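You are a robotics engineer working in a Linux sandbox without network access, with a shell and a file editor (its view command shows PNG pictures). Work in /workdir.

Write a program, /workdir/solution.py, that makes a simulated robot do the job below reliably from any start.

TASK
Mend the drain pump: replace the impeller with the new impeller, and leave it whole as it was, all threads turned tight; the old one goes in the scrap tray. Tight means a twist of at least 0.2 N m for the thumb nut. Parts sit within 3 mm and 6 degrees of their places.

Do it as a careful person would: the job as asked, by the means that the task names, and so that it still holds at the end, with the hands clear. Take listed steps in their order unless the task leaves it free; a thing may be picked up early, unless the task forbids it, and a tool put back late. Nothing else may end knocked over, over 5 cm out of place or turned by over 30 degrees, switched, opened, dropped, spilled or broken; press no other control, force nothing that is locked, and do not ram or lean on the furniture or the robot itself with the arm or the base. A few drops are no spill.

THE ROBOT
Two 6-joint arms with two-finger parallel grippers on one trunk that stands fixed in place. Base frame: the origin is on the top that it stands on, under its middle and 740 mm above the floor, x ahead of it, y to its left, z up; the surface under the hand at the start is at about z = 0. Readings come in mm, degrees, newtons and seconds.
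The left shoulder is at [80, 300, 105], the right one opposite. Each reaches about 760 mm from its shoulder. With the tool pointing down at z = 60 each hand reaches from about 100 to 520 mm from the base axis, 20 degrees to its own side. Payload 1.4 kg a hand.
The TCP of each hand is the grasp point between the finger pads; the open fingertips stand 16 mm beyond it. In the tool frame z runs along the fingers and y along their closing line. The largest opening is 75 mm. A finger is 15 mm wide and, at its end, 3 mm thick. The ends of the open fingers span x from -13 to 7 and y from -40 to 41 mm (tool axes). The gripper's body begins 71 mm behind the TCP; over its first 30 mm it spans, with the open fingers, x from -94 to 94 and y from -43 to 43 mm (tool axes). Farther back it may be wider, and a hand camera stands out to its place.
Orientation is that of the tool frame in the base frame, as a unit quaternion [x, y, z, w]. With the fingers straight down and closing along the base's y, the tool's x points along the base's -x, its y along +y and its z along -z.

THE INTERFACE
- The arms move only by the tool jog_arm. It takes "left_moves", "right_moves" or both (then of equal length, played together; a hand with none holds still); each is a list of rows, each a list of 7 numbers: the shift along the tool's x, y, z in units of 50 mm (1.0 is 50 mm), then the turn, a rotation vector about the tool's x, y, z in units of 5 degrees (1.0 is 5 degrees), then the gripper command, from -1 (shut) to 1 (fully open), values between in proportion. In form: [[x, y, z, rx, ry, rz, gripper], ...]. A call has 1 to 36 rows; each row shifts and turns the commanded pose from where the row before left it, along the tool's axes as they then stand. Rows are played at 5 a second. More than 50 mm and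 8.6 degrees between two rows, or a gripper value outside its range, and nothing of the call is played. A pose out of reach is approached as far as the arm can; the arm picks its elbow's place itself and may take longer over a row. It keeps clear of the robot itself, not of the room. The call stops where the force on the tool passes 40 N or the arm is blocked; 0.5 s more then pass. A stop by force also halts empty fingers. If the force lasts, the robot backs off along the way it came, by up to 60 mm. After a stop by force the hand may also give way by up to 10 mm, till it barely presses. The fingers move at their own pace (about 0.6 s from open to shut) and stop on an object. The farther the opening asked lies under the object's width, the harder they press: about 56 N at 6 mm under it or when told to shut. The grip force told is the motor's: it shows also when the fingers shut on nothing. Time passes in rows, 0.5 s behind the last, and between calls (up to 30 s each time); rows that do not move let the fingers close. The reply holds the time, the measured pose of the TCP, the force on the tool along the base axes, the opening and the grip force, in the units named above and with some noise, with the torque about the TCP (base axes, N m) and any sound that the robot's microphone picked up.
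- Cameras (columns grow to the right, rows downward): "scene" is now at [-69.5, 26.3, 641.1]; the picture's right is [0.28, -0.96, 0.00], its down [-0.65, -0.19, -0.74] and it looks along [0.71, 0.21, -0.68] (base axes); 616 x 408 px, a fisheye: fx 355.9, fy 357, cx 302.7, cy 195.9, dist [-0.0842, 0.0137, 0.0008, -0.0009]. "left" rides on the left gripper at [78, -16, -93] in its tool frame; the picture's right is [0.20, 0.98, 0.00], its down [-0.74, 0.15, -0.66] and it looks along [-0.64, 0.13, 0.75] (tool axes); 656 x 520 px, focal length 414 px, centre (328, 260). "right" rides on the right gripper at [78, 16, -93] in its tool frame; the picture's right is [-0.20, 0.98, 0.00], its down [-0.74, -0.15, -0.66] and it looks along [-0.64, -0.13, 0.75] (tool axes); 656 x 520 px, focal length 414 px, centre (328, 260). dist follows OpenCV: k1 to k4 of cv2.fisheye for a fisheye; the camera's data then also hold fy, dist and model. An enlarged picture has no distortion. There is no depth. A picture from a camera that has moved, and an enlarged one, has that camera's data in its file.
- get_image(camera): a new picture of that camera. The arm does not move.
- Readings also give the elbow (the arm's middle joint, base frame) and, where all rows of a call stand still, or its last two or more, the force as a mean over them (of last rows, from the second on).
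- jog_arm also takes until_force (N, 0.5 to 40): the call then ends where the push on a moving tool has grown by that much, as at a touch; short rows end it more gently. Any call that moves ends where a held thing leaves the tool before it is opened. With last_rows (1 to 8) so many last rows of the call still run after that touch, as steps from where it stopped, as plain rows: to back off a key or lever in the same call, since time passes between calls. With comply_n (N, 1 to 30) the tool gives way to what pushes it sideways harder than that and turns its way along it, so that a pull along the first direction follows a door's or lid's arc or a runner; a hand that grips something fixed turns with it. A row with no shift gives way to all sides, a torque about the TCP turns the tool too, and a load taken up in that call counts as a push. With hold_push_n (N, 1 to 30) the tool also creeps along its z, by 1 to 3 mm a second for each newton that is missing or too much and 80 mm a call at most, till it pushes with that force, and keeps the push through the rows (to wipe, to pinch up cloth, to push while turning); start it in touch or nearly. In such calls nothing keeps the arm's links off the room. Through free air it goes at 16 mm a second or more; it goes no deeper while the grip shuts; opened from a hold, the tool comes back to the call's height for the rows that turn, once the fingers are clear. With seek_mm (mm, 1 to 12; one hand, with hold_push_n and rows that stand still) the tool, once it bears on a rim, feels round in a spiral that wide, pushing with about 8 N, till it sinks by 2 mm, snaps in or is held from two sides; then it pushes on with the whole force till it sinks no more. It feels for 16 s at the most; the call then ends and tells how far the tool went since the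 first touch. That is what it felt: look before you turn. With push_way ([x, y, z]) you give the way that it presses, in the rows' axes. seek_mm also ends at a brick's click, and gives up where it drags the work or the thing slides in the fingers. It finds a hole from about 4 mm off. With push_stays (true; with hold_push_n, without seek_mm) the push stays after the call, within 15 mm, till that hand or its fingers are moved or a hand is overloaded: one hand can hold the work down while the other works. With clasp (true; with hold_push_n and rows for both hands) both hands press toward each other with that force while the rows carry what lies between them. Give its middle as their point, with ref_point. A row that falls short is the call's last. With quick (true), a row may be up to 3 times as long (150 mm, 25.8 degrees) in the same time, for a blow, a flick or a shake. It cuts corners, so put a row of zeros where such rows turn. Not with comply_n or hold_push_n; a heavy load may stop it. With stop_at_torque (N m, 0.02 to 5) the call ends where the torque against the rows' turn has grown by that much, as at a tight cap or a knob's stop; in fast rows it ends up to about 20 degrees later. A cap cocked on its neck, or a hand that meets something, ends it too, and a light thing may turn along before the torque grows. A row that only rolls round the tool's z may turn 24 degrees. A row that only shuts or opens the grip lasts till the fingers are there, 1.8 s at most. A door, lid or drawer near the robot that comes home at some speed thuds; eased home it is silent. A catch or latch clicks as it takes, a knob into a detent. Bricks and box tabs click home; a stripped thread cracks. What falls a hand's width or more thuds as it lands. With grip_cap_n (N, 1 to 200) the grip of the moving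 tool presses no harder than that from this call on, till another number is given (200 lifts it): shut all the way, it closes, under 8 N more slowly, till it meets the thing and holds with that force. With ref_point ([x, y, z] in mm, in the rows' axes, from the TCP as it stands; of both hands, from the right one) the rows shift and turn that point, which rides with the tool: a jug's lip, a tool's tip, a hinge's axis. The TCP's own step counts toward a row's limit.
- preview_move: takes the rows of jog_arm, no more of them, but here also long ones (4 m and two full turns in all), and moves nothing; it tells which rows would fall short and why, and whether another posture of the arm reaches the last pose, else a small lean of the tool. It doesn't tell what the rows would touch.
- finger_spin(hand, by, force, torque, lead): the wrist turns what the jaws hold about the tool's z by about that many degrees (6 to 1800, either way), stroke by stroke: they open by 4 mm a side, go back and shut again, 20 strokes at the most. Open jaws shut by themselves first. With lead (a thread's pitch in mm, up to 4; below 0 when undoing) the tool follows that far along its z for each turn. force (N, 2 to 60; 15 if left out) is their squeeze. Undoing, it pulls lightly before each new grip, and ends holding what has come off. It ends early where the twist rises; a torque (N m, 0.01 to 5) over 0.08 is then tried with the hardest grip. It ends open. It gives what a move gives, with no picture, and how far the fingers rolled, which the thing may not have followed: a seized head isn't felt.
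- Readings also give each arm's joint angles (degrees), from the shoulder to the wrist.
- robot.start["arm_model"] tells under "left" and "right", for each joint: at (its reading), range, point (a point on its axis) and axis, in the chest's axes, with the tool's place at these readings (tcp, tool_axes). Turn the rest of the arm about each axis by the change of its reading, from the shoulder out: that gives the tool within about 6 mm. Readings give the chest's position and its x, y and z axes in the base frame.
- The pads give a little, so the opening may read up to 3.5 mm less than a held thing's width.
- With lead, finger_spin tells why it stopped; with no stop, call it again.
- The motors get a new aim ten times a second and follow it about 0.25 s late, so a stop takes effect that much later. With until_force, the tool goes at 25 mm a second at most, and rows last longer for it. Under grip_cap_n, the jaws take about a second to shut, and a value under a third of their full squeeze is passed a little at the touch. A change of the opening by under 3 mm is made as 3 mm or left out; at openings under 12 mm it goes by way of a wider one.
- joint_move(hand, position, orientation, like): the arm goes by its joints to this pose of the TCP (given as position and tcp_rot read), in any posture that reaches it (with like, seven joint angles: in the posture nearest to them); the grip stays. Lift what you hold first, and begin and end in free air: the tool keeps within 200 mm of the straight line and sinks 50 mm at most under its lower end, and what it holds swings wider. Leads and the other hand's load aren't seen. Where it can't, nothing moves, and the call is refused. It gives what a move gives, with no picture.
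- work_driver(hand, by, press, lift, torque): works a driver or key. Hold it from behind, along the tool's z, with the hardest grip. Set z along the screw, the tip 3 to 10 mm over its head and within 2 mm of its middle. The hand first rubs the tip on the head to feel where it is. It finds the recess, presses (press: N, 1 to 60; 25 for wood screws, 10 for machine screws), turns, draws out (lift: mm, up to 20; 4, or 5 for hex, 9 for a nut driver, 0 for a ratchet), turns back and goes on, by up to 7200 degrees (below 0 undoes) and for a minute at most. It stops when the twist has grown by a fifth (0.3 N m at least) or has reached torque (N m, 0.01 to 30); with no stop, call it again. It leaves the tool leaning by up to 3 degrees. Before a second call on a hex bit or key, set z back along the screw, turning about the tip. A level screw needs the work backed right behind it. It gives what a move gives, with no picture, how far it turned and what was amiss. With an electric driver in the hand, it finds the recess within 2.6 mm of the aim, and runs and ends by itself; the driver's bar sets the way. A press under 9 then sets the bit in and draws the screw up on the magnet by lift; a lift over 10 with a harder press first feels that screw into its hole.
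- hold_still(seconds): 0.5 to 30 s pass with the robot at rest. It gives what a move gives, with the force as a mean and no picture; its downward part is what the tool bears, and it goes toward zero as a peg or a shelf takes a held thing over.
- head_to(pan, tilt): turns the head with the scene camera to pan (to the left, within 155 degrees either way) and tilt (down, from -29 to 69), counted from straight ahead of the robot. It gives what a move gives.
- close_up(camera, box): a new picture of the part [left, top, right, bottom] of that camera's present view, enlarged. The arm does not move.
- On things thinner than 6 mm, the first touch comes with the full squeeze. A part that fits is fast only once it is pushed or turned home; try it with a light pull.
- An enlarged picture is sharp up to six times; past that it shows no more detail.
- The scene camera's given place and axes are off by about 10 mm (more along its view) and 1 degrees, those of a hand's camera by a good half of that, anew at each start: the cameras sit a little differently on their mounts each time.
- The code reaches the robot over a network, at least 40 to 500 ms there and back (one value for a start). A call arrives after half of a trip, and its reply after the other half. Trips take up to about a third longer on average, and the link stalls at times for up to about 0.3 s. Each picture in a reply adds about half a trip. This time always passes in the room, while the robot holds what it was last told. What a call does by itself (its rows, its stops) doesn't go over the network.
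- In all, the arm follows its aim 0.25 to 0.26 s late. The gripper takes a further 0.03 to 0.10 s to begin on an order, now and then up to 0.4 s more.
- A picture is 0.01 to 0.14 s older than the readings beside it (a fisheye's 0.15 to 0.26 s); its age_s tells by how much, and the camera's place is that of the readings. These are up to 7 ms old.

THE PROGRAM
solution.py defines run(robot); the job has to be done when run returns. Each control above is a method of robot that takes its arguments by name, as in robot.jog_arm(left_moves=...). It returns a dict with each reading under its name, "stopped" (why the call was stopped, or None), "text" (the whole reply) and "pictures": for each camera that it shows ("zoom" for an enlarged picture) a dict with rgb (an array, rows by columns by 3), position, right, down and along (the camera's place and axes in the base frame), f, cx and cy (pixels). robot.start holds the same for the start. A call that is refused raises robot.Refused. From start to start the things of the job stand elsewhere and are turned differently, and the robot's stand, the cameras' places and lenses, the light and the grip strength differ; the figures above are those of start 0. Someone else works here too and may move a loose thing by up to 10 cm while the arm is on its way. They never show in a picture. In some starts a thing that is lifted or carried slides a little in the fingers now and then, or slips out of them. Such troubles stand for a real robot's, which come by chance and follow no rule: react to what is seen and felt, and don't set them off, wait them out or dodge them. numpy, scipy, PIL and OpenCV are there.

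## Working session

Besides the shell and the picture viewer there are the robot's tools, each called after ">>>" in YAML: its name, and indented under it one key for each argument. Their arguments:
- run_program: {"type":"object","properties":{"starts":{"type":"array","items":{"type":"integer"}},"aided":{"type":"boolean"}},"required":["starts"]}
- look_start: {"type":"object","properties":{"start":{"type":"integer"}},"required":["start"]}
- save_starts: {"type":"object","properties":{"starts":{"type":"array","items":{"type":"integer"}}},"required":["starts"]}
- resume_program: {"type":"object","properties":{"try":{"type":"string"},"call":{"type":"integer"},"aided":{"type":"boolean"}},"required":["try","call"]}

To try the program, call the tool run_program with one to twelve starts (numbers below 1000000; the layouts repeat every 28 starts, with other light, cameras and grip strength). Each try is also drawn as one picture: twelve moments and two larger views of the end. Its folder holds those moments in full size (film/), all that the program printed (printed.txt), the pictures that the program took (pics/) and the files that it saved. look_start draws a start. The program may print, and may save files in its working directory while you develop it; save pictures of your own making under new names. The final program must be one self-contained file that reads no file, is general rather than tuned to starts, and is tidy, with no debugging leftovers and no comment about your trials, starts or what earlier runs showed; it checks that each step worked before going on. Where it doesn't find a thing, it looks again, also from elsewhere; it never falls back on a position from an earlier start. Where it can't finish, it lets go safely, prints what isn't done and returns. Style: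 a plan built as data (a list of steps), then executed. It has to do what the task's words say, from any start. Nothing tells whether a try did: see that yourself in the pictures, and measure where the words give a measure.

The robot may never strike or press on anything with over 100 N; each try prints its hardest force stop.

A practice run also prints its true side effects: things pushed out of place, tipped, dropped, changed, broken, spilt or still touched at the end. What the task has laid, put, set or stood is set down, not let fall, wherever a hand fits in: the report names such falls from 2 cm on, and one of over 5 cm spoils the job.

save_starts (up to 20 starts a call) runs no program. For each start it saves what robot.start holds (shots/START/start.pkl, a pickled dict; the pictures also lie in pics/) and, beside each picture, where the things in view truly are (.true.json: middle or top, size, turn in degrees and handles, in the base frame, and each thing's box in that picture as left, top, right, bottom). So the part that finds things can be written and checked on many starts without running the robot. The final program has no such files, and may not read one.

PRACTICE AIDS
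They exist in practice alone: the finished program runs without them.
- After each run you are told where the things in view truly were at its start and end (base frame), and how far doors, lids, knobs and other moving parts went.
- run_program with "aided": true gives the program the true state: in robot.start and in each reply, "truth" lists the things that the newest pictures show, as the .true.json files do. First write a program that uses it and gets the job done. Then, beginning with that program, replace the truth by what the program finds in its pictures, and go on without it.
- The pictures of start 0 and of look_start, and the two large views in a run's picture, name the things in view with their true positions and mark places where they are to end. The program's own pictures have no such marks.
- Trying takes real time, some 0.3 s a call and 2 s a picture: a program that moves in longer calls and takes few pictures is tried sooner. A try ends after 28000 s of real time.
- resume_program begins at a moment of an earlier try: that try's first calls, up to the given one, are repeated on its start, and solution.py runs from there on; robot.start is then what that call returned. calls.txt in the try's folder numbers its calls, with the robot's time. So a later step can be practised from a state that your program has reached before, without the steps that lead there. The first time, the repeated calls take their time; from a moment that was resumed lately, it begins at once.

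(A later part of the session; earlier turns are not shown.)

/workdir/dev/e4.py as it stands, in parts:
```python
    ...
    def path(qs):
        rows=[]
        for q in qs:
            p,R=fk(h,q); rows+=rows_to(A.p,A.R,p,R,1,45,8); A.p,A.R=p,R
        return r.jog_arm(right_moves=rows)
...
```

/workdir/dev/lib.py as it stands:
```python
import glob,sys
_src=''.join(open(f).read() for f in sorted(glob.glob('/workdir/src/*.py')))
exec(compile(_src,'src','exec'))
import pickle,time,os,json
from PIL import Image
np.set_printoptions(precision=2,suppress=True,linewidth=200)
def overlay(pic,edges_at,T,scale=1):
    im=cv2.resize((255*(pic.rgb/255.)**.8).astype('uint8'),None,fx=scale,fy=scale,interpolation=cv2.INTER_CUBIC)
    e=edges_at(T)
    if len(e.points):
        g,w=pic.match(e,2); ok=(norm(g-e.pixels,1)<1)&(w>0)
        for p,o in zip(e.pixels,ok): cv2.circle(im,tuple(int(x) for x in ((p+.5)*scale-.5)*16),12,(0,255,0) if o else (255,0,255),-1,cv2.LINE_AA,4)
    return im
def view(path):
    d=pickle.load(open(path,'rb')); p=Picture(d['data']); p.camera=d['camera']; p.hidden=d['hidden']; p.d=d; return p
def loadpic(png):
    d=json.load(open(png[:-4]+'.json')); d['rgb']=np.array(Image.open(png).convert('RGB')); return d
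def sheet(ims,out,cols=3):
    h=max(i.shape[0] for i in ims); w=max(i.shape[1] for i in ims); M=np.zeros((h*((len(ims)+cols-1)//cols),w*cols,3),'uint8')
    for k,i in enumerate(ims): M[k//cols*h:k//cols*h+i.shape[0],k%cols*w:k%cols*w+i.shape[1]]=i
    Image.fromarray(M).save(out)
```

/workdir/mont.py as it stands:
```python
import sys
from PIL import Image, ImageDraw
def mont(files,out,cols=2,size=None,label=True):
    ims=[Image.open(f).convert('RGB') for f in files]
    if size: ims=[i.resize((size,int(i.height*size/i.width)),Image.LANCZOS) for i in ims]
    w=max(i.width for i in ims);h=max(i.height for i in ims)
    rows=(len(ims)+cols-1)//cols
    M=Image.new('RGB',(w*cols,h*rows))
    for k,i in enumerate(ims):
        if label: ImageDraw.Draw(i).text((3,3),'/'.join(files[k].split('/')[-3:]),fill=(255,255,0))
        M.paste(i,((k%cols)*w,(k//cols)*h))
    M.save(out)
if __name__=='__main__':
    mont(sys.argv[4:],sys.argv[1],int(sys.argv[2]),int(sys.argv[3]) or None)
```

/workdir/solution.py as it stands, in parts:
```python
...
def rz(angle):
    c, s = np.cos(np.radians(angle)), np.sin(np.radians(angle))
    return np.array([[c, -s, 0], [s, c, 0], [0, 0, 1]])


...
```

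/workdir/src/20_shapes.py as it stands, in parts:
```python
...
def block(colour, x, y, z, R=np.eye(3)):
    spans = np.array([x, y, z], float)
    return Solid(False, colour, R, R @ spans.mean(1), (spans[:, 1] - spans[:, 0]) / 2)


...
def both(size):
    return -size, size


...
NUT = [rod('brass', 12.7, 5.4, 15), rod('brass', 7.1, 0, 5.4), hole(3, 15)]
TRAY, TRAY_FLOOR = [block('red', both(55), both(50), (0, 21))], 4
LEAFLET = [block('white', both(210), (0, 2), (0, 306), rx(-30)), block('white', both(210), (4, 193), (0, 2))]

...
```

View /workdir/start0/pics/000_scene.png

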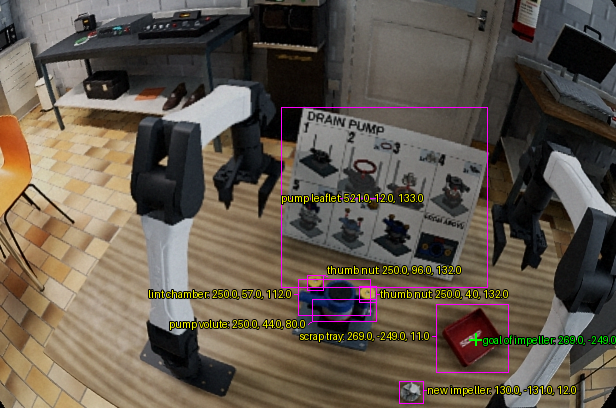

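```bash
cd /workdir; for i in 5 6 7 8 9 10 11 12; do echo "== e$i"; cat dev/e$i.py; done; grep -v fit runs/020_start0/log.txt | cut -c1-220 | tail -40
```

```text
== e5
def pumpshape(n):
    parts=[BASE,moved(VOLUTE,shift(z=65)),moved(CHAMBER,shift(z=95)),moved(NUT,shift(STUD,0,125)),moved(NUT,shift(-STUD,0,125))]
    return sum(parts[:n],[])
def run(robot):
    r=Rec(robot); A=Arm(r,'left'); W=standing((250,50),-90); S=pumpshape(5)
    A.line(pointing_down((270,280,150),-20,10),30); log(A.find_eye(),untwist(inv(A.mount)@A.eye))
    for T in (pointing_down((240,140,175),-80,12),pointing_down((250,96,170),-60,5)):
        A.line(T,30); A.settle(T); A.sight(A.look(),S,W,wide=60); log('off',A.offsets)
    T=pointing_down((250,96,160),-60); A.opening=40; A.line(T); A.settle(T); A.sight(A.look(),S,W); A.settle(T,.7);log('off',A.offsets,A.pose[:3,3])
    T=pointing_down((250,96,145),-60); A.line(T,5); A.settle(T); A.sight(A.look(),S,W); A.settle(T,.7);log('off',A.offsets,A.pose[:3,3])
    save_arm('s1',A)
    for k in range(4):
        o=A.note(r.finger_spin(hand='left',by=-720,force=20,lead=-1)); log(A.q,A.pose[:3,3]); A.look(); tell(r,'nut')
== e6
def pumpshape(n):
    parts=[BASE,moved(VOLUTE,shift(z=65)),moved(CHAMBER,shift(z=95)),moved(NUT,shift(STUD,0,125)),moved(NUT,shift(-STUD,0,125))]
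    return sum(parts[:n],[])
def run(robot):
    r=Rec(robot); (A,),d=load_arm('/workdir/runs/008_start0/s1.pkl',r); W=standing((250,50),-90); S=pumpshape(4)
    z=144.5; P=lambda yaw,dz=0: pointing_down((250,96,z+dz),yaw)
    def arc(a,b,step=7.5,dz=0,**k): return A.follow([A.joints(P(y,dz)) for y in np.linspace(a,b,int(abs(b-a)/step)+2)[1:]],**k)
    A.opening=36; arc(-60,-130); rise=0
    for k in range(12):
        pic=A.look(); N=inv(pic.camera)@W@shift(-STUD,0,125+rise)
        A.sight(pic,S,W,[(NUT,N)]); N=inv(pic.camera)@W@shift(-STUD,0,125+rise)
        f=pic.fit(lambda T: pic.edges(NUT,T),N,spread(.3,.3,2,.3,.3,.01)); rise=(inv(W)@pic.camera@f.pose)[2,3]-125
        log('rise',rise,'off',A.offsets,'at',A.pose[:3,3]); tell(r,'nut'); z=144.5+rise
        A.settle(P(-130),1.5,1,2)
        A.fingers(20 if k==0 else 23.5); 
        if k==0:
            for a in range(-130,-100,3): arc(a,a+3)
            arc(-100,30)
        else: arc(-130,30)
        log('at',A.pose[:3,3]); A.fingers(36); arc(30,-130)
        save_arm(f'k{k}',A,rise=rise)
== e7
def run(robot):
    r=Rec(robot); (A,),d=load_arm('/workdir/runs/009_start0/k11.pkl',r); W=standing((250,50),-90); S=pumpshape(4); rise=d['rise']+.4
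    P=lambda yaw,dz=0: pointing_down((250,96,144.5+rise+dz),yaw)
    def rows(path):
        aims,last=[],A.q
        for q in path:
            A.push=A.friction*np.clip((q-last)/.15,-1,1); aims.append(forward(A.side,q+A.push)); last=q
        return A.rows(aims,60,25)
    def arc(a,b,step=22,dz=0): return rows([A.joints(P(y,dz)) for y in np.linspace(a,b,int(abs(b-a)/step)+2)[1:]])
    log([ (y,A.joints(P(y)).round()) for y in (-190,-170,-150,-130,30,50,70)])
    for k in range(24):
        pic=A.look(); N=inv(pic.camera)@W@shift(-STUD,0,125+rise)
        A.sight(pic,S,W,[(NUT,N)]); N=inv(pic.camera)@W@shift(-STUD,0,125+rise)
        f=pic.fit(lambda T: pic.edges(NUT,T),N,spread(.3,.3,2,.3,.3,.01)); rise=(inv(W)@pic.camera@f.pose)[2,3]-125
        log('rise',rise,'off',A.offsets,'at',A.pose[:3,3]); tell(r,'nut')
        A.settle(P(-130),2.5,2,1)
        A.opening=23; R=A.rows([A.command]*2)+arc(-130,30); A.jog(R,quick=True)
        z0=A.pose[2,3]; log('at',A.pose[:3,3])
        c=A.command.copy(); A.jog(A.rows([shift(z=9)@c])); z1=A.pose[2,3]; log('pull',z1-z0)
        if z1-z0>4:
            save_arm('off',A,rise=rise); A.look(); tell(r,'nut'); break
        R=A.rows([c]); A.opening=36; R+=A.rows([A.command]*2)+arc(30,-130); A.jog(R,quick=True)
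        save_arm(f'k{k}',A,rise=rise)
== e8
def run(robot):
    r=Rec(robot); (A,),d=load_arm('/workdir/runs/010_start0/off.pkl',r); W=standing((250,50),-90); S=pumpshape(4)
    G=inv(A.pose)@W@shift(-STUD,0,134.3); G,_=held(A,NUT,G,spread(3,3,3,3,3,.01))
    A.line(shift(z=22)@A.pose,6); G,_=held(A,NUT,G,spread(3,3,3,3,3,.01)); tell(r,'nut')
    jmove(A,pointing_down((230,210,150),-20)); jmove(A,pointing_down((230,210,60),-20))
    h=(A.pose@G)[2,3]; setdown(A,shift(z=-h)@A.pose); release(A,45); A.look(); tell(r,'nut')
    # second nut
    jmove(A,pointing_down((230,180,180),-60,15)); P=lambda yaw,dz=0: pointing_down((250,4,143.5+dz),yaw,10)
    S=pumpshape(3)+moved(NUT,shift(STUD,0,125))
    jmove(A,pointing_down((250,40,180),-80,15)); A.sight(A.look(),S,W,wide=50)
    A.opening=38; A.line(P(-150,22)); A.settle(P(-150,22),2,2,1); A.sight(A.look(),S,W); A.line(P(-150),8); A.sight(A.look(),S,W); A.settle(P(-150),1.5,2,2)
    log([ (y,A.joints(P(y)).round()) for y in (-170,-150,-100,-60,0,30,50)])
    def arc(a,b,step=22,dz=0): return qrows(A,[A.joints(P(y,dz)) for y in np.linspace(a,b,int(abs(b-a)/step)+2)[1:]])
    for k in range(16):
        A.opening=20 if k==0 else 22.5; R=A.rows([A.command]*2)+arc(-150,40,8 if k==0 else 22,.45*k); A.jog(R,quick=True)
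        z0=A.pose[2,3]; log('at',A.pose[:3,3]); c=A.command.copy(); R=[]
        if k>7:
            A.jog(A.rows([shift(z=9)@c])); z1=A.pose[2,3]; log('pull',z1-z0)
            if z1-z0>2.5: break
            R=A.rows([c])
        A.opening=38; R+=A.rows([A.command]*2)+arc(40,-150,22,.45*k); A.jog(R,quick=True)
        if k%3==0: A.sight(A.look(),pumpshape(3),W); tell(r,'nut')
    G=inv(A.pose)@W@shift(STUD,0,134.3); A.line(shift(z=22)@A.pose,6); G,_=held(A,NUT,G,spread(3,3,3,3,3,.01)); tell(r,'nut')
    jmove(A,pointing_down((250,60,185),0,10));jmove(A,pointing_down((290,220,150),0,10)); jmove(A,pointing_down((290,220,60),0,10))
    h=(A.pose@G)[2,3]; setdown(A,shift(z=-h)@A.pose); release(A,45); A.look(); tell(r,'nut')
    jmove(A,pointing_down((250,180,180),-60,15)); A.opening=75; jmove(A,pointing_down((250,70,185),-90,15)); pic=A.look(); A.sight(pic,pumpshape(3),W,wide=50); keep_view('v3',A,pic)
    save_arm('nuts',A)
== e9
def run(robot):
    r=Rec(robot); (A,),d=load_arm('/workdir/runs/011_start0/nuts.pkl',r); W=standing((250,50),-90)
    for n,shape,z0,zp,spot in ((3,CHAMBER,95,108,(330,330)),(2,VOLUTE,65,78,(330,450))):
        S=pumpshape(n); T=pinch((250,50,zp),-90,15); A.opening=75
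        A.line(shift(z=40)@T,12); A.sight(A.look(),S,W,wide=30); A.line(T,8); A.sight(A.look(),S,W); A.settle(T,1.5,1,2); pic=A.look(); A.sight(pic,S,W); keep_view(f'g{n}',A,pic)
        log('miss',untwist(inv(T)@A.pose))
        A.fingers(45); tell(r,'lint','volute'); G=inv(A.pose)@W@shift(z=z0); G,pic=held(A,shape,G); keep_view(f'h{n}',A,pic,G=G)
        P=A.pose; up=146-z0
        for k in (1,2,3):
            A.line(shift(z=up*k/3)@P,5); G,pic=held(A,shape,G); tell(r,'lint','volute','seal')
        keep_view(f'u{n}',A,pic,G=G)
        A.line(shift(0,110,up+10)@P,25); jmove(A,standing(spot,-90,100)@inv(G)); jmove(A,standing(spot,-90,40)@inv(G)); G,pic=held(A,shape,G)
        setdown(A,standing(spot,-90)@inv(G)); release(A,75,60); pic=A.look(); keep_view(f'p{n}',A,pic); tell(r,'lint','volute')
        jmove(A,pointing_down((250,220,190),-90,15)); jmove(A,pointing_down((250,70,185),-90,15)); pic=A.look(); A.sight(pic,pumpshape(n-1),W,wide=50); keep_view(f'v{n-1}',A,pic)
        zoom(r,'left',pic,(250,50,z0),80); zoom(r,'left',pic,(250,96,138),60)
        save_arm(f'n{n-1}',A)
    for k,(yaw,z) in enumerate(((-90,125),(-45,160),(0,160),(0,115))):
        A.opening=50; A.line(pinch((250,50,z),yaw,15),15); pic=A.look(); A.sight(pic,pumpshape(1),W,wide=30); keep_view(f'i{k}',A,pic); zoom(r,'left',pic,(250,50,75),80)
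    log(r.truth); save_arm('open',A)
== e10
def run(robot):
    r=Rec(robot); (A,),d=load_arm('/workdir/runs/012_start0/open.pkl',r); W=standing((250,50),-90)
    A.line(shift(z=60)@A.pose,20); jmove(A,pointing_down((200,300,190),0,15))
    B=Arm.__new__(Arm); st=r.start; r.start=dict(r.hold_still(seconds=.5),pictures=r.get_image(camera='right')['pictures']); B.__init__(r,'right'); B.resume_command()
    B.line(pointing_down((270,-280,150),20,10),30); log(B.find_eye(),untwist(inv(B.mount)@B.eye))
    S=pumpshape(1); yaw=50
    jmove(B,pinch((230,-60,185),yaw,20)); B.sight(B.look(),S,W,wide=70)
    B.opening=32; jmove(B,pinch((250,50,170),yaw,20)); B.sight(B.look(),S,W,wide=40)
    T=pinch((250,50,86),yaw,20); log(B.joints(T))
    B.line(shift(z=20)@T,12); B.sight(B.look(),S,W); B.line(T,7); pic=B.look(); B.sight(pic,S,W); B.settle(T,1.5,1,2); pic=B.look(); B.sight(pic,S,W); keep_view('g',B,pic); log('miss',untwist(inv(T)@B.pose))
    save_arm('pre',A,B)
    B.fingers(0); P=B.pose; G=inv(P)@W@shift(z=64); B.look(); tell(r,'impeller','seal')
    for k in range(1,12):
        B.line(shift(z=5*k)@P,5); log('rise',B.pose[2,3]-P[2,3])
        if B.pose[2,3]-P[2,3]>25: break
    pic=B.look(); B.sight(pic,S,W); keep_view('u',B,pic); tell(r,'impeller','seal'); zoom(r,'right',pic,(250,50,75),70)
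    B.line(shift(z=60)@B.pose,15); jmove(B,pinch((269,-249,170),0,20)); jmove(B,pinch((269,-249,70),0,20)); pic=B.look(); keep_view('t',B,pic)
    setdown(B,shift(z=4-(B.pose@G)[2,3])@B.pose); release(B,32,80); pic=B.look(); keep_view('t2',B,pic); tell(r,'impeller')
    jmove(B,pinch((230,-60,185),yaw,20)); 
    for k,(yaw,z) in enumerate(((50,170),(50,120),(20,110),(90,120))):
        B.line(pinch((250,50,z),yaw,20),20); pic=B.look(); B.sight(pic,S,W,wide=30); keep_view(f's{k}',B,pic); zoom(r,'right',pic,(250,50,70),55)
    B.line(shift(z=50)@B.pose,20); jmove(B,pinch((200,-131,170),60,15)); 
    for k,(yaw,z) in enumerate(((60,110),(100,70),(60,55))):
        jmove(B,pinch((130,-131,z),yaw,10)); pic=B.look(); keep_view(f'n{k}',B,pic); zoom(r,'right',pic,(130,-131,12),70)
    log(r.truth); save_arm('bare',A,B)
== e11
def run(robot):
    r=Rec(robot); (A,B),d=load_arm('/workdir/runs/013_start0/pre.pkl',r); W=standing((250,50),-90); Rec.n=310
    B.note(r.hold_still(seconds=.5)); B.resume_command(); S=pumpshape(1)
    for k,(yaw,z) in enumerate(((50,120),(20,105),(90,120))):
        B.line(pinch((250,50,z),yaw,20),20); pic=B.look(); B.sight(pic,S,W,wide=30); keep_view(f's{k}',B,pic); zoom(r,'right',pic,(250,50,70),55)
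    B.line(shift(z=50)@B.pose,20); jmove(B,pinch((200,-131,170),60,15)); 
    for k,(yaw,z) in enumerate(((60,110),(100,70),(60,50))):
        jmove(B,pinch((130,-131,z),yaw,10)); pic=B.look(); keep_view(f'n{k}',B,pic); zoom(r,'right',pic,(130,-131,12),70)
    log(r.truth); save_arm('bare',A,B)
== e12
def run(robot):
    r=Rec(robot); (A,B),d=load_arm('/workdir/runs/014_start0/bare.pkl',r); W=standing((250,50),-90); S=pumpshape(1); I=impeller('white')
    B.line(shift(z=30)@B.pose); G=pick(B,I,standing((130,-131),-40),13.5,60,10,34,0,(0,20,40))
    a=heading(B.pose@G); seat=W@shift(z=64); seat=min((seat@frame(rz(k*60)) for k in range(6)),key=lambda s: abs(wrap(heading(s)-a+20)))
    B.line(shift(z=100)@B.pose); jmove(B,shift(-60,-60,70)@seat@inv(G)); B.line(shift(z=50)@seat@inv(G),25); B.sight(B.look(),S,W,[(I,inv(B.eye)@G)],wide=40)
    G=mate(B,S,W,I,G,seat,15); tell(r,'new imp'); save_arm('hover',A,B,G=G,seat=seat)
    o=B.line(shift(z=-5)@seat@inv(G),2.5,until_force=6); G,e=gauge(B,S,W,I,G,seat,False); tell(r,'new imp')
    for n in (10,20,30):
        B.note(r.jog_arm(right_moves=B.rows([B.command]*8),hold_push_n=n,push_way=(B.pose[:3,:3].T@[0,0,-1]).tolist())); G,e=gauge(B,S,W,I,G,seat,False); tell(r,'new imp')
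    save_arm('pushed',A,B,G=G,seat=seat)
#586 t906.0 jog_ar l n1 [247.4, 88.7, 145.0] F [-1.1, -1.5, -1.4] [-0.01, -0.05, 0.47] w 24.3 55.7 
   yaw 10 lag 2.4 M [-0.01 -0.05  0.47] None
#587 get_image {'camera': 'left'}
   TRUTH [('thumb nut', [250.0, 96.0, 132.0], 145.0, 0), ('thumb nut', [289.0, 213.0, 8.0], -46.0, 0)]
#588 t907.4 jog_ar l n1 [246.6, 88.3, 145.1] F [2.3, -4.7, 0.8] [0.22, -0.05, 0.4] w 24.1 56.1 
   yaw 2 lag 2.8 M [ 0.22 -0.05  0.4 ] None
#589 t908.4 jog_ar l n1 [246.7, 88.8, 145.2] F [2.0, -4.2, 2.8] [0.24, -0.07, 0.46] w 24.1 56.1 
   yaw -6 lag 3.5 M [ 0.24 -0.07  0.46] None
#590 t909.4 jog_ar l n1 [246.3, 88.7, 145.2] F [1.1, -3.5, 1.8] [0.26, -0.1, 0.5] w 24.1 56.3 
   yaw -14 lag 4.1 M [ 0.26 -0.1   0.5 ] None
#591 get_image {'camera': 'left'}
   TRUTH [('thumb nut', [250.0, 96.0, 132.0], 126.0, 0), ('thumb nut', [289.0, 213.0, 8.0], -46.0, 0)]
#592 t910.8 jog_ar l n1 [246.5, 88.9, 144.9] F [3.5, -4.1, 2.4] [0.35, 0.01, 0.62] w 24.3 56.3 
   yaw -22 lag 4.4 M [0.35 0.01 0.62] None
#593 t911.7 jog_ar l n1 [247.0, 89.2, 144.7] F [0.1, -4.2, 2.2] [0.38, -0.08, 0.71] w 24.3 56.2 
   yaw -30 lag 5.1 M [ 0.38 -0.08  0.71] None
#594 t912.6 jog_ar l n1 [247.0, 88.9, 144.9] F [4.2, -5.2, 5.0] [0.21, 0.24, 0.6] w 24.4 55.7 
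   yaw -38 lag 5.2 M [0.21 0.24 0.6 ] None
#595 get_image {'camera': 'left'}
   TRUTH [('thumb nut', [250.0, 96.0, 132.0], 109.0, 0), ('thumb nut', [289.0, 213.0, 8.0], -46.0, 0)]
#596 t914.1 jog_ar l n1 [246.6, 90.1, 144.9] F [-0.2, -2.7, 0.5] [0.4, -0.06, 0.59] w 24.8 56.4 
   yaw -46 lag 4.2 M [ 0.4  -0.06  0.59] None
#597 t915.0 jog_ar l n1 [246.8, 90.4, 144.9] F [-0.6, -0.7, 1.1] [0.19, 0.09, 0.43] w 24.8 55.8 
   yaw -54 lag 3.1 M [0.19 0.09 0.43] None
#598 t916.0 jog_ar l n1 [247.1, 89.5, 144.8] F [0.5, -3.2, 1.7] [0.22, -0.2, 0.4] w 24.1 56.4 
   yaw -62 lag 3.1 M [ 0.22 -0.2   0.4 ] None
#599 get_image {'camera': 'left'}
   TRUTH [('thumb nut', [250.0, 96.0, 132.0], 104.0, 0), ('thumb nut', [289.0, 213.0, 8.0], -46.0, 0)]
#600 t917.4 jog_ar l n1 [247.2, 89.1, 144.7] F [-0.4, -0.1, 0.0] [-0.03, -0.06, 0.65] w 24.1 56.0 
   yaw -70 lag 4.4 M [-0.03 -0.06  0.65] None
#601 t918.4 jog_ar l n1 [247.2, 89.1, 144.7] F [-3.0, -2.2, 0.0] [0.14, -0.33, 0.71] w 24.4 55.5 
   yaw -78 lag 4.9 M [ 0.14 -0.33  0.71] None
#602 t919.4 jog_ar l n1 [247.4, 90.7, 144.5] F [-0.7, -2.0, 0.1] [0.13, -0.28, 0.63] w 24.8 55.9 
   yaw -86 lag 4.5 M [ 0.13 -0.28  0.63] None
#603 get_image {'camera': 'left'}
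   TRUTH [('thumb nut', [250.0, 96.0, 132.0], 94.0, 0), ('thumb nut', [289.0, 213.0, 8.0], -46.0, 0)]
#604 t920.9 jog_ar l n1 [248.2, 92.5, 144.4] F [-3.2, -0.5, 0.9] [0.06, -0.38, 0.5] w 24.8 56.3 
   yaw -94 lag 3.6 M [ 0.06 -0.38  0.5 ] None
#605 t921.9 jog_ar l n1 [248.3, 91.8, 144.4] F [-4.0, -1.0, 0.4] [0.02, -0.35, 0.46] w 24.3 56.0 
   yaw -102 lag 2.6 M [ 0.02 -0.35  0.46] None
```

```bash
cd /workdir; cat runs/021_start0/log.txt | cut -c1-330 | tail -40; cat dev/mont.py 2>/dev/null || ls . dev
```

```text
yaw -159.7267544336875 None
#521 t827.9 jog_ar l n13 [245.8, 90.1, 144.6] F [-3.9, 2.9, -4.2] [-0.11, -0.07, -0.06] w 37.8 0.1 {'quick': True}
#522 get_image {'camera': 'left'}
   TRUTH [('thumb nut', [250.0, 96.0, 133.0], -131.0, 0), ('thumb nut', [289.0, 213.0, 8.0], -46.0, 0)]
#523 t829.6 jog_ar l n2 [247.9, 88.4, 144.7] F [-4.0, 3.6, 0.2] [-0.36, -0.29, -0.02] w 24.8 55.9 
#524 t833.2 jog_ar l n10 [251.6, 93.0, 143.6] F [0.0, -3.3, 1.8] [0.29, 0.23, 0.14] w 24.8 55.2 {'quick': True, 'stop_at_torque': 0.35}
yaw -159.99348362274887 None
#525 t836.8 jog_ar l n13 [245.5, 88.2, 145.5] F [0.4, -0.4, 1.1] [-0.08, 0.1, -0.07] w 37.6 0.1 {'quick': True}
#526 get_image {'camera': 'left'}
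   TRUTH [('thumb nut', [250.0, 96.0, 133.0], 19.0, 0), ('thumb nut', [289.0, 213.0, 8.0], -46.0, 0)]
#527 t838.5 jog_ar l n2 [247.1, 87.4, 145.4] F [-3.0, 1.7, 0.1] [-0.21, -0.31, 0.0] w 24.8 56.0 
#528 t842.0 jog_ar l n10 [249.3, 93.2, 144.8] F [0.7, 0.0, 0.6] [-0.26, -0.31, -0.1] w 24.8 55.8 {'quick': True, 'stop_at_torque': 0.35} stopped in row 9 (left hand): the torque grew by the amount asked; the commanded pose is now the measured one
yaw -117.98574804106518 None
#529 t842.9 joint_ l n0 [249.5, 93.3, 144.8] F [-0.3, 0.6, 0.3] [-0.13, -0.17, -0.02] w 24.8 55.4 {'like': [48.6, 0.4, 0.0, 98.5, 75.6, 77.9, -68.2]}
#530 t846.1 jog_ar l n11 [246.3, 88.1, 145.6] F [-1.1, 2.9, -2.7] [-0.16, 0.02, -0.08] w 37.8 0.1 {'quick': True}
#531 get_image {'camera': 'left'}
   TRUTH [('thumb nut', [250.0, 96.0, 132.0], -147.0, 0), ('thumb nut', [289.0, 213.0, 8.0], -46.0, 0)]
#532 t847.8 jog_ar l n2 [248.0, 88.2, 145.5] F [-2.0, 1.3, 0.4] [-0.22, -0.31, 0.0] w 24.3 53.3 
#533 t849.0 jog_ar l n10 [246.3, 87.1, 145.7] F [0.2, -0.3, 0.6] [0.15, 0.07, -0.25] w 24.3 53.6 {'quick': True, 'stop_at_torque': 0.35} stopped in row 3 (left hand): the torque grew by the amount asked; the commanded pose is now the measured one
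yaw 36.983296090734655 None
#534 t850.0 joint_ l n0 [246.6, 87.2, 145.7] F [0.4, -0.1, 0.6] [0.2, 0.0, -0.01] w 24.3 53.0 {'like': [45.3, 0.9, 0.0, 97.9, 78.3, 99.0, 83.1]}
#535 t851.7 jog_ar l n4 [247.2, 87.5, 145.9] F [-0.2, -0.6, -0.7] [0.08, -0.09, -0.1] w 38.2 0.0 {'quick': True}
#536 get_image {'camera': 'left'}
   TRUTH [('thumb nut', [250.0, 96.0, 132.0], -158.0, 0), ('thumb nut', [289.0, 213.0, 8.0], -46.0, 0)]
#537 t853.4 jog_ar l n2 [247.3, 87.3, 145.6] F [-2.8, 3.5, -1.0] [-0.44, -0.43, -0.04] w 24.8 53.4 
#538 t854.6 jog_ar l n10 [248.4, 88.6, 145.5] F [-3.8, 4.8, 0.0] [-0.25, -0.14, -0.25] w 24.1 49.2 {'quick': True, 'stop_at_torque': 0.35} stopped in row 3 (left hand): the torque grew by the amount asked; the commanded pose is now the measured one
yaw 30.49438530958753 None
#539 t855.6 joint_ l n0 [248.7, 88.7, 145.6] F [0.7, 0.3, 0.5] [-0.28, -0.17, -0.02] w 24.1 49.7 {'like': [45.2, 0.8, 0.0, 98.0, 76.9, 99.3, 76.3]}
#540 t857.6 jog_ar l n4 [246.1, 87.5, 145.6] F [0.4, 0.7, 0.6] [0.05, -0.04, -0.11] w 38.1 0.1 {'quick': True}
#541 get_image {'camera': 'left'}
   TRUTH [('thumb nut', [250.0, 96.0, 132.0], -164.0, 0), ('thumb nut', [289.0, 213.0, 8.0], -46.0, 0)]
#542 t859.4 jog_ar l n2 [246.8, 87.1, 145.7] F [-2.5, 2.9, 0.2] [-0.39, -0.33, -0.02] w 24.8 53.8 
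#543 t860.5 jog_ar l n10 [249.1, 89.1, 145.6] F [-0.2, 0.9, 0.4] [-0.12, -0.09, -0.24] w 24.1 50.2 {'quick': True, 'stop_at_torque': 0.35} stopped in row 2 (left hand): the torque grew by the amount asked; the commanded pose is now the measured one
yaw 40.0131894377015 None
#544 t861.5 joint_ l n0 [249.5, 89.2, 145.6] F [0.8, -0.8, 0.5] [0.02, -0.14, -0.02] w 24.1 50.6 {'like': [45.0, 1.1, 0.0, 97.7, 79.0, 99.5, 85.8]}
#545 t863.2 jog_ar l n4 [248.0, 86.5, 146.0] F [0.9, 1.4, -0.1] [0.03, -0.04, -0.07] w 38.1 0.2 {'quick': True}
#546 get_image {'camera': 'left'}
   TRUTH [('thumb nut', [250.0, 96.0, 132.0], -155.0, 0), ('thumb nut', [289.0, 213.0, 8.0], -46.0, 0)]
#547 preview_move {}
{'stopped': None, 'text': 'left hand would fall short: row 1, 2, 3, 4, 5 (row 1: joint 4 at its end (1 is at the shoulder); short by 22.0 mm and 0.0 degrees; no clear posture reaches the last pose from here)', 'left hand would fall short': 'row 1, 2, 3, 4, 5 (row 1: joint 4 at its end (1 is at the shoulder); short by 22.0 mm and
.:
dev
mk.sh
mont.py
pics
runs
shots
solution.py
src
start0

dev:
__pycache__
base0.py
bundle.py
bundle2.py
calls.py
dbg.py
e1.py
e10.py
e11.py
e12.py
e13.py
e14.py
e15.py
e16.py
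e17.py
e18.py
e19.py
e2.py
e3.py
e4.py
e5.py
e6.py
e7.py
e8.py
e9.py
fitguard.py
fric.py
guard.pkl
hdr.py
kin.py
lib.py
model0.py
stiff.py
survey
t_plan.py
t_spots.py
vis0.py
vis1.py
x0.py
```

```bash
cd /workdir; grep -v "fit " runs/013_start0/log.txt | cut -c1-260 | sed -n 22,62p; echo; grep -v "fit " runs/015_start0/log.txt | cut -c1-260 | tail -24; cat dev/stiff.py; ls runs/013_start0/*.pkl
```

```text
SAVED pre at call 286
#287 t505.0 jog_ar r n4 [245.1, 45.6, 93.1] F [-2.6, -5.1, 0.0] [0.15, 0.0, 0.0] w 13.8 55.8 
#288 get_image {'camera': 'right'}
   TRUTH [('seal ring', [250.0, 50.0, 63.0], -89.0, 0), ('new impeller', [130.0, -131.0, 12.0], -48.0, 0), ('impeller', [250.0, 50.0, 76.0], -90.0, 0)]
#289 t506.4 jog_ar r n1 [245.5, 45.0, 93.9] F [-2.5, -2.0, -8.3] [-0.03, 0.05, -0.02] w 13.8 55.9 
rise 0.7942976667364974
#290 t507.6 jog_ar r n2 [244.7, 45.1, 94.0] F [-3.5, -7.1, -10.8] [0.25, -0.03, 0.04] w 13.8 56.1 
rise 0.8972854286623999
#291 t509.0 jog_ar r n3 [245.4, 45.0, 94.4] F [-2.2, -3.7, -11.6] [0.3, -0.12, -0.04] w 13.8 56.5 
rise 1.3178989864330788
#292 t510.5 jog_ar r n4 [244.9, 44.1, 110.0] F [1.7, 1.8, -1.9] [0.03, 0.0, 0.01] w 13.8 55.7  heard: pop
rise 16.887442555606327
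#293 t511.7 jog_ar r n2 [243.9, 45.2, 117.9] F [-0.9, -2.9, -1.9] [0.09, 0.0, 0.05] w 13.8 56.3 
rise 24.799520115082203
#294 t512.8 jog_ar r n2 [244.7, 44.7, 122.1] F [-1.5, -1.9, -2.8] [0.07, -0.03, -0.03] w 13.8 56.6 
rise 28.993128858040336
#295 get_image {'camera': 'right'}
   TRUTH [('seal ring', [250.0, 50.0, 63.0], -89.0, 0), ('new impeller', [130.0, -131.0, 12.0], -48.0, 0), ('impeller', [249.0, 50.0, 105.0], -89.0, 1)]
#296 close_up {'camera': 'right', 'box': [251, 78, 391, 218]}
#297 t515.2 jog_ar r n4 [243.8, 43.3, 180.3] F [-1.3, -4.8, -5.1] [0.09, -0.05, 0.03] w 13.8 55.9 
#298 t518.0 jog_ar r n10 [264.6, -246.8, 177.9] F [3.7, 2.1, 3.7] [-0.03, 0.0, 0.03] w 13.8 55.9 
#299 t519.8 jog_ar r n5 [262.7, -244.5, 76.7] F [2.7, 1.5, 2.7] [-0.02, -0.02, -0.07] w 13.8 56.2 
#300 get_image {'camera': 'right'}
#301 t521.5 jog_ar r n2 [262.8, -242.8, 46.7] F [0.6, 0.1, 3.0] [0.0, 0.09, 0.03] w 13.8 55.8 
#302 t523.6 jog_ar r n8 [262.0, -243.1, 33.1] F [-1.2, -0.7, -0.7] [-0.04, 0.0, -0.02] w 13.8 56.1 {'until_force': 5} stopped in row 7 (right hand): the force on the tool changed by as much as was asked; the commanded pose now lies on the row's line, as far al
touch at [ 262.13 -244.48   33.66] want [ 262.69 -245.92   35.3 ] stopped in row 7 (right hand): the force on the tool changed by as much as was asked; the commanded pose now lies on the row's line, as far along as the tool got
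#303 hold_still {'seconds': 0.5}
#304 t526.0 jog_ar r n1 [261.8, -243.0, 32.6] F [-1.8, -0.7, -2.2] [-0.01, -0.03, 0.04] w 31.8 0.1 
#305 t528.4 jog_ar r n8 [261.4, -243.7, 110.8] F [-0.9, 0.2, -2.1] [0.04, -0.1, -0.01] w 31.8 0.0 
cmd-q [ 0.16 -0.49 -0.4   0.43  0.01  0.01] push [-0.    0.02 -0.4   0.65  0.   -0.  ]
#306 t529.4 joint_ r n0 [261.2, -243.2, 110.6] F [-0.2, 0.3, 1.9] [-0.02, 0.03, 0.01] w 31.8 0.0 
cmd-q [-0.14 -0.1   0.03 -0.05  0.01 -0.03]
#307 get_image {'camera': 'right'}
   TRUTH [('new impeller', [130.0, -131.0, 12.0], -48.0, 0), ('impeller', [267.0, -243.0, 16.0], -139.0, 0)]
#308 t532.2 jog_ar r n8 [223.7, -64.8, 189.4] F [-2.1, -4.8, -6.3] [0.09, -0.05, -0.01] w 31.8 0.0 
#309 t534.2 jog_ar r n6 [245.5, 44.0, 175.8] F [-2.6, -7.7, -4.7] [0.11, -0.04, 0.07] w 31.8 0.1 
#310 get_image {'camera': 'right'}
REFUSED close_up -7 is not a number from 0 to 520

#350 get_image {'camera': 'right'}
GAUGE [-0.66 -0.27 18.52 -0.3  -0.46 -0.11]
#351 t582.6 jog_ar r n1 [246.0, 49.0, 110.0] F [3.5, 5.1, 2.1] [-0.06, 0.06, -0.02] w 13.7 56.1 
#352 get_image {'camera': 'right'}
GAUGE [-0.51 -0.1  14.55 -0.15 -0.52  0.08]
   TRUTH [('new impeller', [249.0, 51.0, 92.0], -89.0, 0)]
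SAVED hover at call 352
#353 t584.8 jog_ar r n8 [246.6, 48.6, 100.7] F [1.1, 1.5, 0.2] [0.0, -0.01, -0.01] w 13.7 56.2 {'until_force': 6} stopped in row 4 (right hand): the force on the tool changed by as much as was asked; the commanded pose now lies on the row's line, as far along 
#354 get_image {'camera': 'right'}
GAUGE [ 0.39  0.76  5.24 -0.08 -0.75  0.06]
   TRUTH [('new impeller', [249.0, 50.0, 83.0], -89.0, 0)]
#355 t587.8 jog_ar r n8 [246.7, 49.1, 94.3] F [2.7, 6.4, 9.3] [-0.18, 0.04, 0.01] w 13.7 55.8 {'hold_push_n': 10, 'push_way': [0.18169750599783827, 0.0034355876080503175, 0.9833484697969244]}
#356 get_image {'camera': 'right'}
GAUGE [-0.1   1.31 -0.08  0.53  0.19  0.1 ]
   TRUTH [('new impeller', [250.0, 50.0, 77.0], -89.0, 1)]
#357 t590.8 jog_ar r n8 [245.6, 48.8, 91.8] F [1.4, 2.8, 16.9] [-0.55, 0.12, -0.04] w 13.7 55.7 {'hold_push_n': 20, 'push_way': [0.19558741942951186, -0.011046709004508992, 0.980624052112263]} heard: snap
#358 get_image {'camera': 'right'}
GAUGE [ 0.06  1.74 -1.26  1.56  1.85  0.12]
   TRUTH [('new impeller', [250.0, 50.0, 76.0], -89.0, 3)]
#359 t593.7 jog_ar r n8 [244.5, 47.5, 89.5] F [0.2, 0.7, 26.5] [-1.11, 0.17, -0.12] w 13.9 56.2 {'hold_push_n': 30, 'push_way': [0.21958617972832836, -0.03682922230046624, 0.9748976962005095]}
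#360 get_image {'camera': 'right'}
GAUGE [-0.07  1.98 -1.05  2.58  3.5   0.16]
   TRUTH [('new impeller', [250.0, 50.0, 76.0], -89.0, 3)]
SAVED pushed at call 360
exec(open('/workdir/dev/lib.py').read()); sys.path.insert(0,'/workdir/dev'); from calls import calls
def jac(side,q):
    T=forward(side,q); J=np.zeros((6,6))
    for i in range(6):
        v=untwist(inv(T)@forward(side,q+.01*np.eye(6)[i]))/.01; J[:3,i]=T[:3,:3]@v[:3]/1000*180/np.pi; J[3:,i]=T[:3,:3]@v[3:]
    return J
D=[]
for run in ('011','012','013','014'):
    cmd={}
    for n,name,k,e in calls(f'/workdir/runs/{run}_start0'):
        if name=='joint_move': cmd[k['hand']]=frame(Rotation.from_quat(k['orientation']).as_matrix(),k['position']); side=k['hand']
        elif name=='jog_arm':
            side='left' if 'left_moves' in k else 'right'
            if side in cmd:
                for r in k[side+'_moves']: cmd[side]=cmd[side]@twist(np.array(r[:6])*[50,50,50,5,5,5])
            if e['stopped']: cmd.pop(side,None)
        else: continue
        if side in cmd:
            q=inverse(side,frame(Rotation.from_quat(e[side+'_tcp_rot']).as_matrix(),e[side+'_position'])); qc=inverse(side,cmd[side])
            tau=jac(side,q).T@np.r_[e[side+'_force'],e[side+'_moment']]
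            D.append(np.r_[n,qc-q,tau])
D=np.array(D); 
for j in range(6):
    x=D[:,1+j]; y=D[:,7+j]; k=-(x@y)/(x@x); print(j,'K Nm/deg %.3f  Nm/rad %.1f'%(k,k*57.3),'resid',np.std(y+k*x).round(3),'range',x.min().round(2),x.max().round(2),np.corrcoef(x,y)[0,1].round(2))
print(D[(D[:,0]>283)&(D[:,0]<294)])
E=[]
for run in ('011','012','013','014'):
    cmd={}
    for n,name,k,e in calls(f'/workdir/runs/{run}_start0'):
        if name=='joint_move': cmd[k['hand']]=frame(Rotation.from_quat(k['orientation']).as_matrix(),k['position']); side=k['hand']
        elif name=='jog_arm':
            side='left' if 'left_moves' in k else 'right'
            if side in cmd:
                for r in k[side+'_moves']: cmd[side]=cmd[side]@twist(np.array(r[:6])*[50,50,50,5,5,5])
            if e['stopped']: cmd.pop(side,None)
        else: continue
        if side in cmd:
            q=inverse(side,frame(Rotation.from_quat(e[side+'_tcp_rot']).as_matrix(),e[side+'_position'])); qc=inverse(side,cmd[side])
            E.append((n,jac(side,q),np.radians(qc-q),np.r_[e[side+'_force'],e[side+'_moment']]))
for L in (1e3,3,1,.5,.3,.2,.1,.05,.02,.001):
    A=[];b=[]
    for n,J,dq,w in E:
        S=np.diag([1,1,1,L,L,L]); M=S@np.linalg.inv(S@J@J.T@S+1e-4*np.eye(6)*(1 if L<100 else 0))@S@J
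        A.append(-(M*dq)[:3]); b.append(w[:3])
    A=np.vstack(A); b=np.concatenate(b); K=np.linalg.lstsq(A,b,rcond=None)[0]; print(L,K,np.std(b-A@K),np.std(b))
runs/013_start0/calls.pkl
runs/013_start0/g.pkl
runs/013_start0/pre.pkl
runs/013_start0/s0.pkl
runs/013_start0/t.pkl
runs/013_start0/t2.pkl
runs/013_start0/u.pkl
```

```bash
cd /workdir; OMP_NUM_THREADS=1 python dev/stiff.py; cat dev/fric.py dev/calls.py mont.py
```

```text
0 K Nm/deg 0.280  Nm/rad 16.1 resid 0.218 range -0.87 0.84 -0.35
1 K Nm/deg 0.027  Nm/rad 1.5 resid 1.028 range -1.17 1.29 -0.02
2 K Nm/deg 1.952  Nm/rad 111.8 resid 1.053 range -2.15 1.32 -0.81
3 K Nm/deg -0.445  Nm/rad -25.5 resid 1.021 range -1.23 2.37 0.29
4 K Nm/deg 0.044  Nm/rad 2.5 resid 0.135 range -0.98 0.95 -0.15
5 K Nm/deg 0.073  Nm/rad 4.2 resid 0.129 range -0.81 0.96 -0.21
[[284.     0.14   0.89  -0.51  -0.91   0.8    0.05  -0.05   0.32   2.01   1.61  -0.03  -0.06]
 [285.     0.27   1.18  -0.42  -1.23   0.95   0.32  -0.09   0.11   2.02   1.75  -0.01  -0.13]
 [287.    -0.     1.27  -0.53  -1.14   0.21   0.08  -0.05  -0.06   1.37   1.25  -0.05  -0.03]
 [289.     0.13  -0.28  -1.26   1.5    0.09   0.01   0.47   3.17   3.23   1.09  -0.24   0.04]
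 [290.     0.16  -0.35  -2.15   2.37   0.22  -0.    -0.06   3.86   4.97   2.09  -0.07  -0.09]
 [291.     0.12  -1.17  -2.05   2.29   0.1   -0.14   0.03   4.04   4.13   1.13  -0.07   0.03]
 [292.     0.2   -0.55  -0.84   0.73   0.15  -0.15  -0.24   0.69  -0.06  -0.53   0.09  -0.01]
 [293.     0.03  -0.5    0.08  -0.09   0.17  -0.27  -0.17   0.59   1.18   0.71   0.03  -0.08]]
1000.0 [ 13.53  45.47  38.36  15.47  23.8  -10.77] 2.0209020048362984 3.3419901789718818
3 [ 13.6   45.77  38.7   15.52  23.86 -10.78] 2.019129617089679 3.3419901789718818
1 [ 13.6   45.78  38.71  15.52  23.88 -10.78] 2.019047279729308 3.3419901789718818
0.5 [ 13.61  45.83  38.77  15.53  23.96 -10.78] 2.0187704773537023 3.3419901789718818
0.3 [ 13.62  45.95  38.9   15.56  24.15 -10.78] 2.0181210027391083 3.3419901789718818
0.2 [ 13.65  46.17  39.15  15.62  24.53 -10.79] 2.0168790801185423 3.3419901789718818
0.1 [ 13.79  47.32  40.5   15.92  26.63 -10.81] 2.0107462477651143 3.3419901789718818
0.05 [ 14.3   51.15  45.69  16.92  36.11 -10.7 ] 1.993963421668372 3.3419901789718818
0.02 [15.66 60.2  73.78 21.01 64.56 -1.04] 1.9973257976031709 3.3419901789718818
0.001 [  21.55   48.26  193.45   35.73  -12.96 -115.78] 2.1225141202874602 3.3419901789718818
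exec(open('/workdir/dev/lib.py').read()); sys.path.insert(0,'/workdir/dev'); from calls import calls
D=[]; cmd={}; Q={}
for run,lo in (('011',0),('012',0),('013',0),('014',0),('015',0),('016',0)):
    for n,name,k,e in calls(f'/workdir/runs/{run}_start0'):
        if name=='joint_move': side=k['hand']; cmd[side]=frame(Rotation.from_quat(k['orientation']).as_matrix(),k['position']); path=None
        elif name=='jog_arm':
            side='left' if 'left_moves' in k else 'right'; path=[]
            if side in cmd:
                path.append(inverse(side,cmd[side]))
                for r in k[side+'_moves']: cmd[side]=cmd[side]@twist(np.array(r[:6])*[50,50,50,5,5,5]); path.append(inverse(side,cmd[side]))
            if e['stopped'] or 'out of reach' in e['text'] or 'hold_push_n' in k: cmd.pop(side,None)
        else: continue
        q=inverse(side,frame(Rotation.from_quat(e[side+'_tcp_rot']).as_matrix(),e[side+'_position']))
        if side in cmd and path and side in Q and not(150<n<181 or 281<n<293):
            D.append((n,side,path[-1]-q,q-Q[side],path[-1]-path[-2],e[side+'_width'],e[side+'_grip_force']))
        Q[side]=q
for n,side,err,dq,dl,w,g in D:
    print(n,side[0],'G' if g>5 else ' ',' | '.join(f'{a:5.2f} {b:6.1f} {c:5.1f}' for a,b,c in zip(err,dq,dl)))
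import pickle
def calls(d):
    out=[]
    with open(d+'/calls.pkl','rb') as F:
        while True:
            try: out.append(pickle.load(F))
            except EOFError: return out
import sys
from PIL import Image, ImageDraw
def mont(files,out,cols=2,size=None,label=True):
    ims=[Image.open(f).convert('RGB') for f in files]
    if size: ims=[i.resize((size,int(i.height*size/i.width)),Image.LANCZOS) for i in ims]
    w=max(i.width for i in ims);h=max(i.height for i in ims)
    rows=(len(ims)+cols-1)//cols
    M=Image.new('RGB',(w*cols,h*rows))
    for k,i in enumerate(ims):
        if label: ImageDraw.Draw(i).text((3,3),'/'.join(files[k].split('/')[-3:]),fill=(255,255,0))
        M.paste(i,((k%cols)*w,(k//cols)*h))
    M.save(out)
if __name__=='__main__':
    mont(sys.argv[4:],sys.argv[1],int(sys.argv[2]),int(sys.argv[3]) or None)
```

```bash
cd /workdir; cat > /tmp/v.py <<'E'
import sys; sys.path.insert(0,'/workdir/dev'); from lib import *
a=pickle.load(open('runs/013_start0/t.pkl','rb')); b=pickle.load(open('runs/013_start0/t2.pkl','rb'))
sheet([a['data']['rgb'],b['data']['rgb']],'/tmp/s.png',2)
E
python /tmp/v.py; ls runs/007_start1/pics runs/006_start0/pics | head -40
```

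```text
runs/006_start0/pics:
000_left.json
000_left.png
000_right.json
000_right.png
000_scene.json
000_scene.png
005_scene.json
005_scene.png
008_zoom.json
008_zoom.png
009_zoom.json
009_zoom.png
013_zoom.json
013_zoom.png
014_zoom.json
014_zoom.png

runs/007_start1/pics:
000_left.json
000_left.png
000_right.json
000_right.png
000_scene.json
000_scene.png
```

View /tmp/s.png

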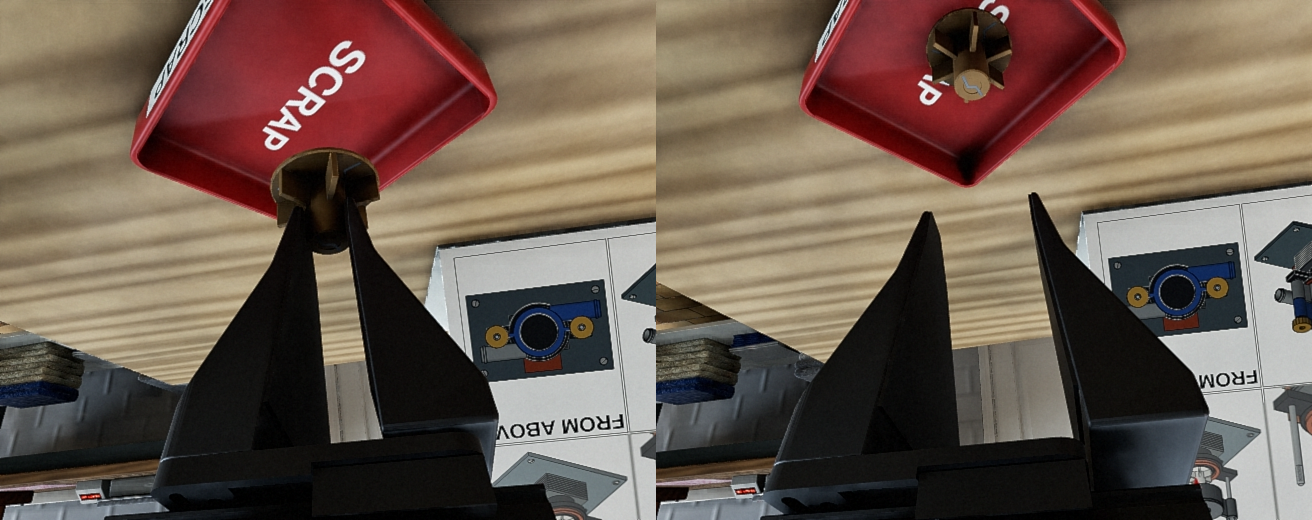

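```bash
cd /workdir; python - <<'E'
import re
p='src/20_shapes.py'; s=open(p).read()
s=s.replace("""TRAY, TRAY_FLOOR = [block('red', both(55), both(50), (0, 21))], 4
""","""TRAY_FLOOR = 4
TRAY = [
    block('red', both(55), both(50), (0, TRAY_FLOOR)),
    *[block('red', (53.5, 55), both(50), (0, 21), rz(angle)) for angle in (0, 180)],
    *[block('red', both(55), (48.5, 50), (0, 21), rz(angle)) for angle in (0, 180)]]
""")
open(p,'w').write(s)
E
OMP_NUM_THREADS=1 python dev/t_spots.py "range(18)" 1 | cut -c1-200
```

```text
 0 | pump 0/5 d35 s0.81 e7,-1,-1 7s | scrap 0/1 d16 s0.73 e3,1,-0 3s | leafl 0/3 d48 s0.83 e10,-3,-0 2s | new i 0/40 d7 s0.82 e5,2,-0 2s
 1 | pump 0/5 d43 s0.83 e2,5,1 7s | scrap 0/1 d5 s0.78 e6,4,1 3s | leafl 0/2 d29 s0.95 e9,4,1 2s | new i 0/32 d1 s0.81 e-1,3,1 2s
 2 | pump 0/10 d38 s0.78 e-1,8,-0 8s | scrap 0/1 d14 s0.67 e-3,3,-1 3s | leafl 0/2 d78 s0.84 e6,10,0 2s
 3 | pump 0/6 d30 s0.80 e4,1,0 8s | scrap 0/1 d15 s0.69 e2,-7,0 3s | leafl 1/3 d59 s1.00 e11,3,0 2s | new i 0/38 d7 s0.84 e-2,-5,1 2s
 4 | pump 0/5 d28 s0.83 e11,-9,0 7s | scrap 0/1 d18 s0.62 e13,-21,0 3s | leafl 0/3 d73 s1.00 e30,-14,0 1s | new i 0/34 d13 s0.79 e2,-18,0 2s
 5 | pump 0/5 d31 s0.82 e4,0,1 7s | scrap 0/1 d8 s0.67 e6,4,0 3s | leafl 0/2 d39 s0.92 e6,-1,1 1s | new i 0/34 d5 s0.88 e6,1,1 2s
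 6 | pump 0/7 d43 s0.85 e1,2,0 7s | scrap 0/1 d16 s0.68 e3,-7,0 3s | leafl 0/4 d24 s0.94 e12,-3,0 2s | new i 0/27 d4 s0.70 e1,5,-0 2s
 7 | pump 0/9 d16 s0.85 e12,-19,-1 7s | scrap 0/1 d36 s0.71 e10,-15,-0 3s | leafl 0/2 d64 s0.81 e13,-20,-1 2s | new i 1/45 d17 s0.82 e13,-13,-1 2s
 8 | pump 0/4 d56 s0.79 e-16,7,0 8s | scrap 0/1 d11 s0.74 e-15,3,1 3s | leafl 0/4 d82 s0.95 e-11,6,1 2s | new i 0/37 d21 s0.88 e-19,3,0 2s
 9 | pump 0/8 d30 s0.78 e-3,-6,-0 7s | scrap 0/1 d10 s0.70 e1,-2,-1 3s | new i 1/48 d10 s0.84 e-5,-6,-0 2s
10 | pump 0/7 d51 s0.77 e-33,-6,-0 8s | scrap 0/1 d16 s0.64 e-34,-8,-1 3s | leafl 0/2 d118 s0.96 e-31,-10,-0 1s | new i 0/45 d37 s0.74 e-32,-9,-0 2s
11 | pump 0/7 d25 s0.82 e9,-12,0 7s | scrap 0/1 d33 s0.63 e11,-3,-0 3s | leafl 0/2 d99 s0.90 e9,-16,0 1s | new i 0/40 d9 s0.78 e9,-7,0 2s
12 | pump 0/8 d44 s0.79 e-18,-5,0 7s | scrap 0/1 d27 s0.55 e-16,-5,0 3s | leafl 1/3 d25 s0.94 e-16,-8,-0 1s | new i 0/35 d18 s0.83 e-18,-5,-0 2s
13 | pump 0/9 d40 s0.80 e9,14,1 7s | scrap 0/1 d35 s0.65 e11,14,1 3s | leafl 1/3 d77 s0.85 e4,25,-5 2s | new i 0/30 d12 s0.74 e10,13,2 2s
14 | pump 0/6 d35 s0.78 e8,-0,1 7s | scrap 0/1 d15 s0.68 e11,-4,1 3s | leafl 0/3 d28 s0.96 e15,0,1 1s | new i 0/34 d7 s0.77 e12,-1,1 2s
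15 | pump 0/8 d30 s0.77 e4,4,0 7s | scrap 0/1 d15 s0.79 e6,-3,-1 3s | leafl 1/3 d21 s0.95 e13,6,0 2s | new i 0/40 d5 s0.75 e0,-4,0 2s
16 | pump 0/7 d22 s0.88 e12,-9,-0 7s | scrap 0/1 d44 s0.00 e21,-21,11 2s | leafl 0/2 d77 s0.93 e22,-2,-1 1s | new i 0/38 d24 s0.74 e13,-13,0 2s
17 | pump 0/4 d28 s0.83 e10,-0,1 7s | scrap 0/1 d1 s0.67 e11,1,0 3s | leafl 0/2 d48 s0.86 e12,1,0 1s | new i 0/26 d14 s0.90 e12,-0,0 2s
```

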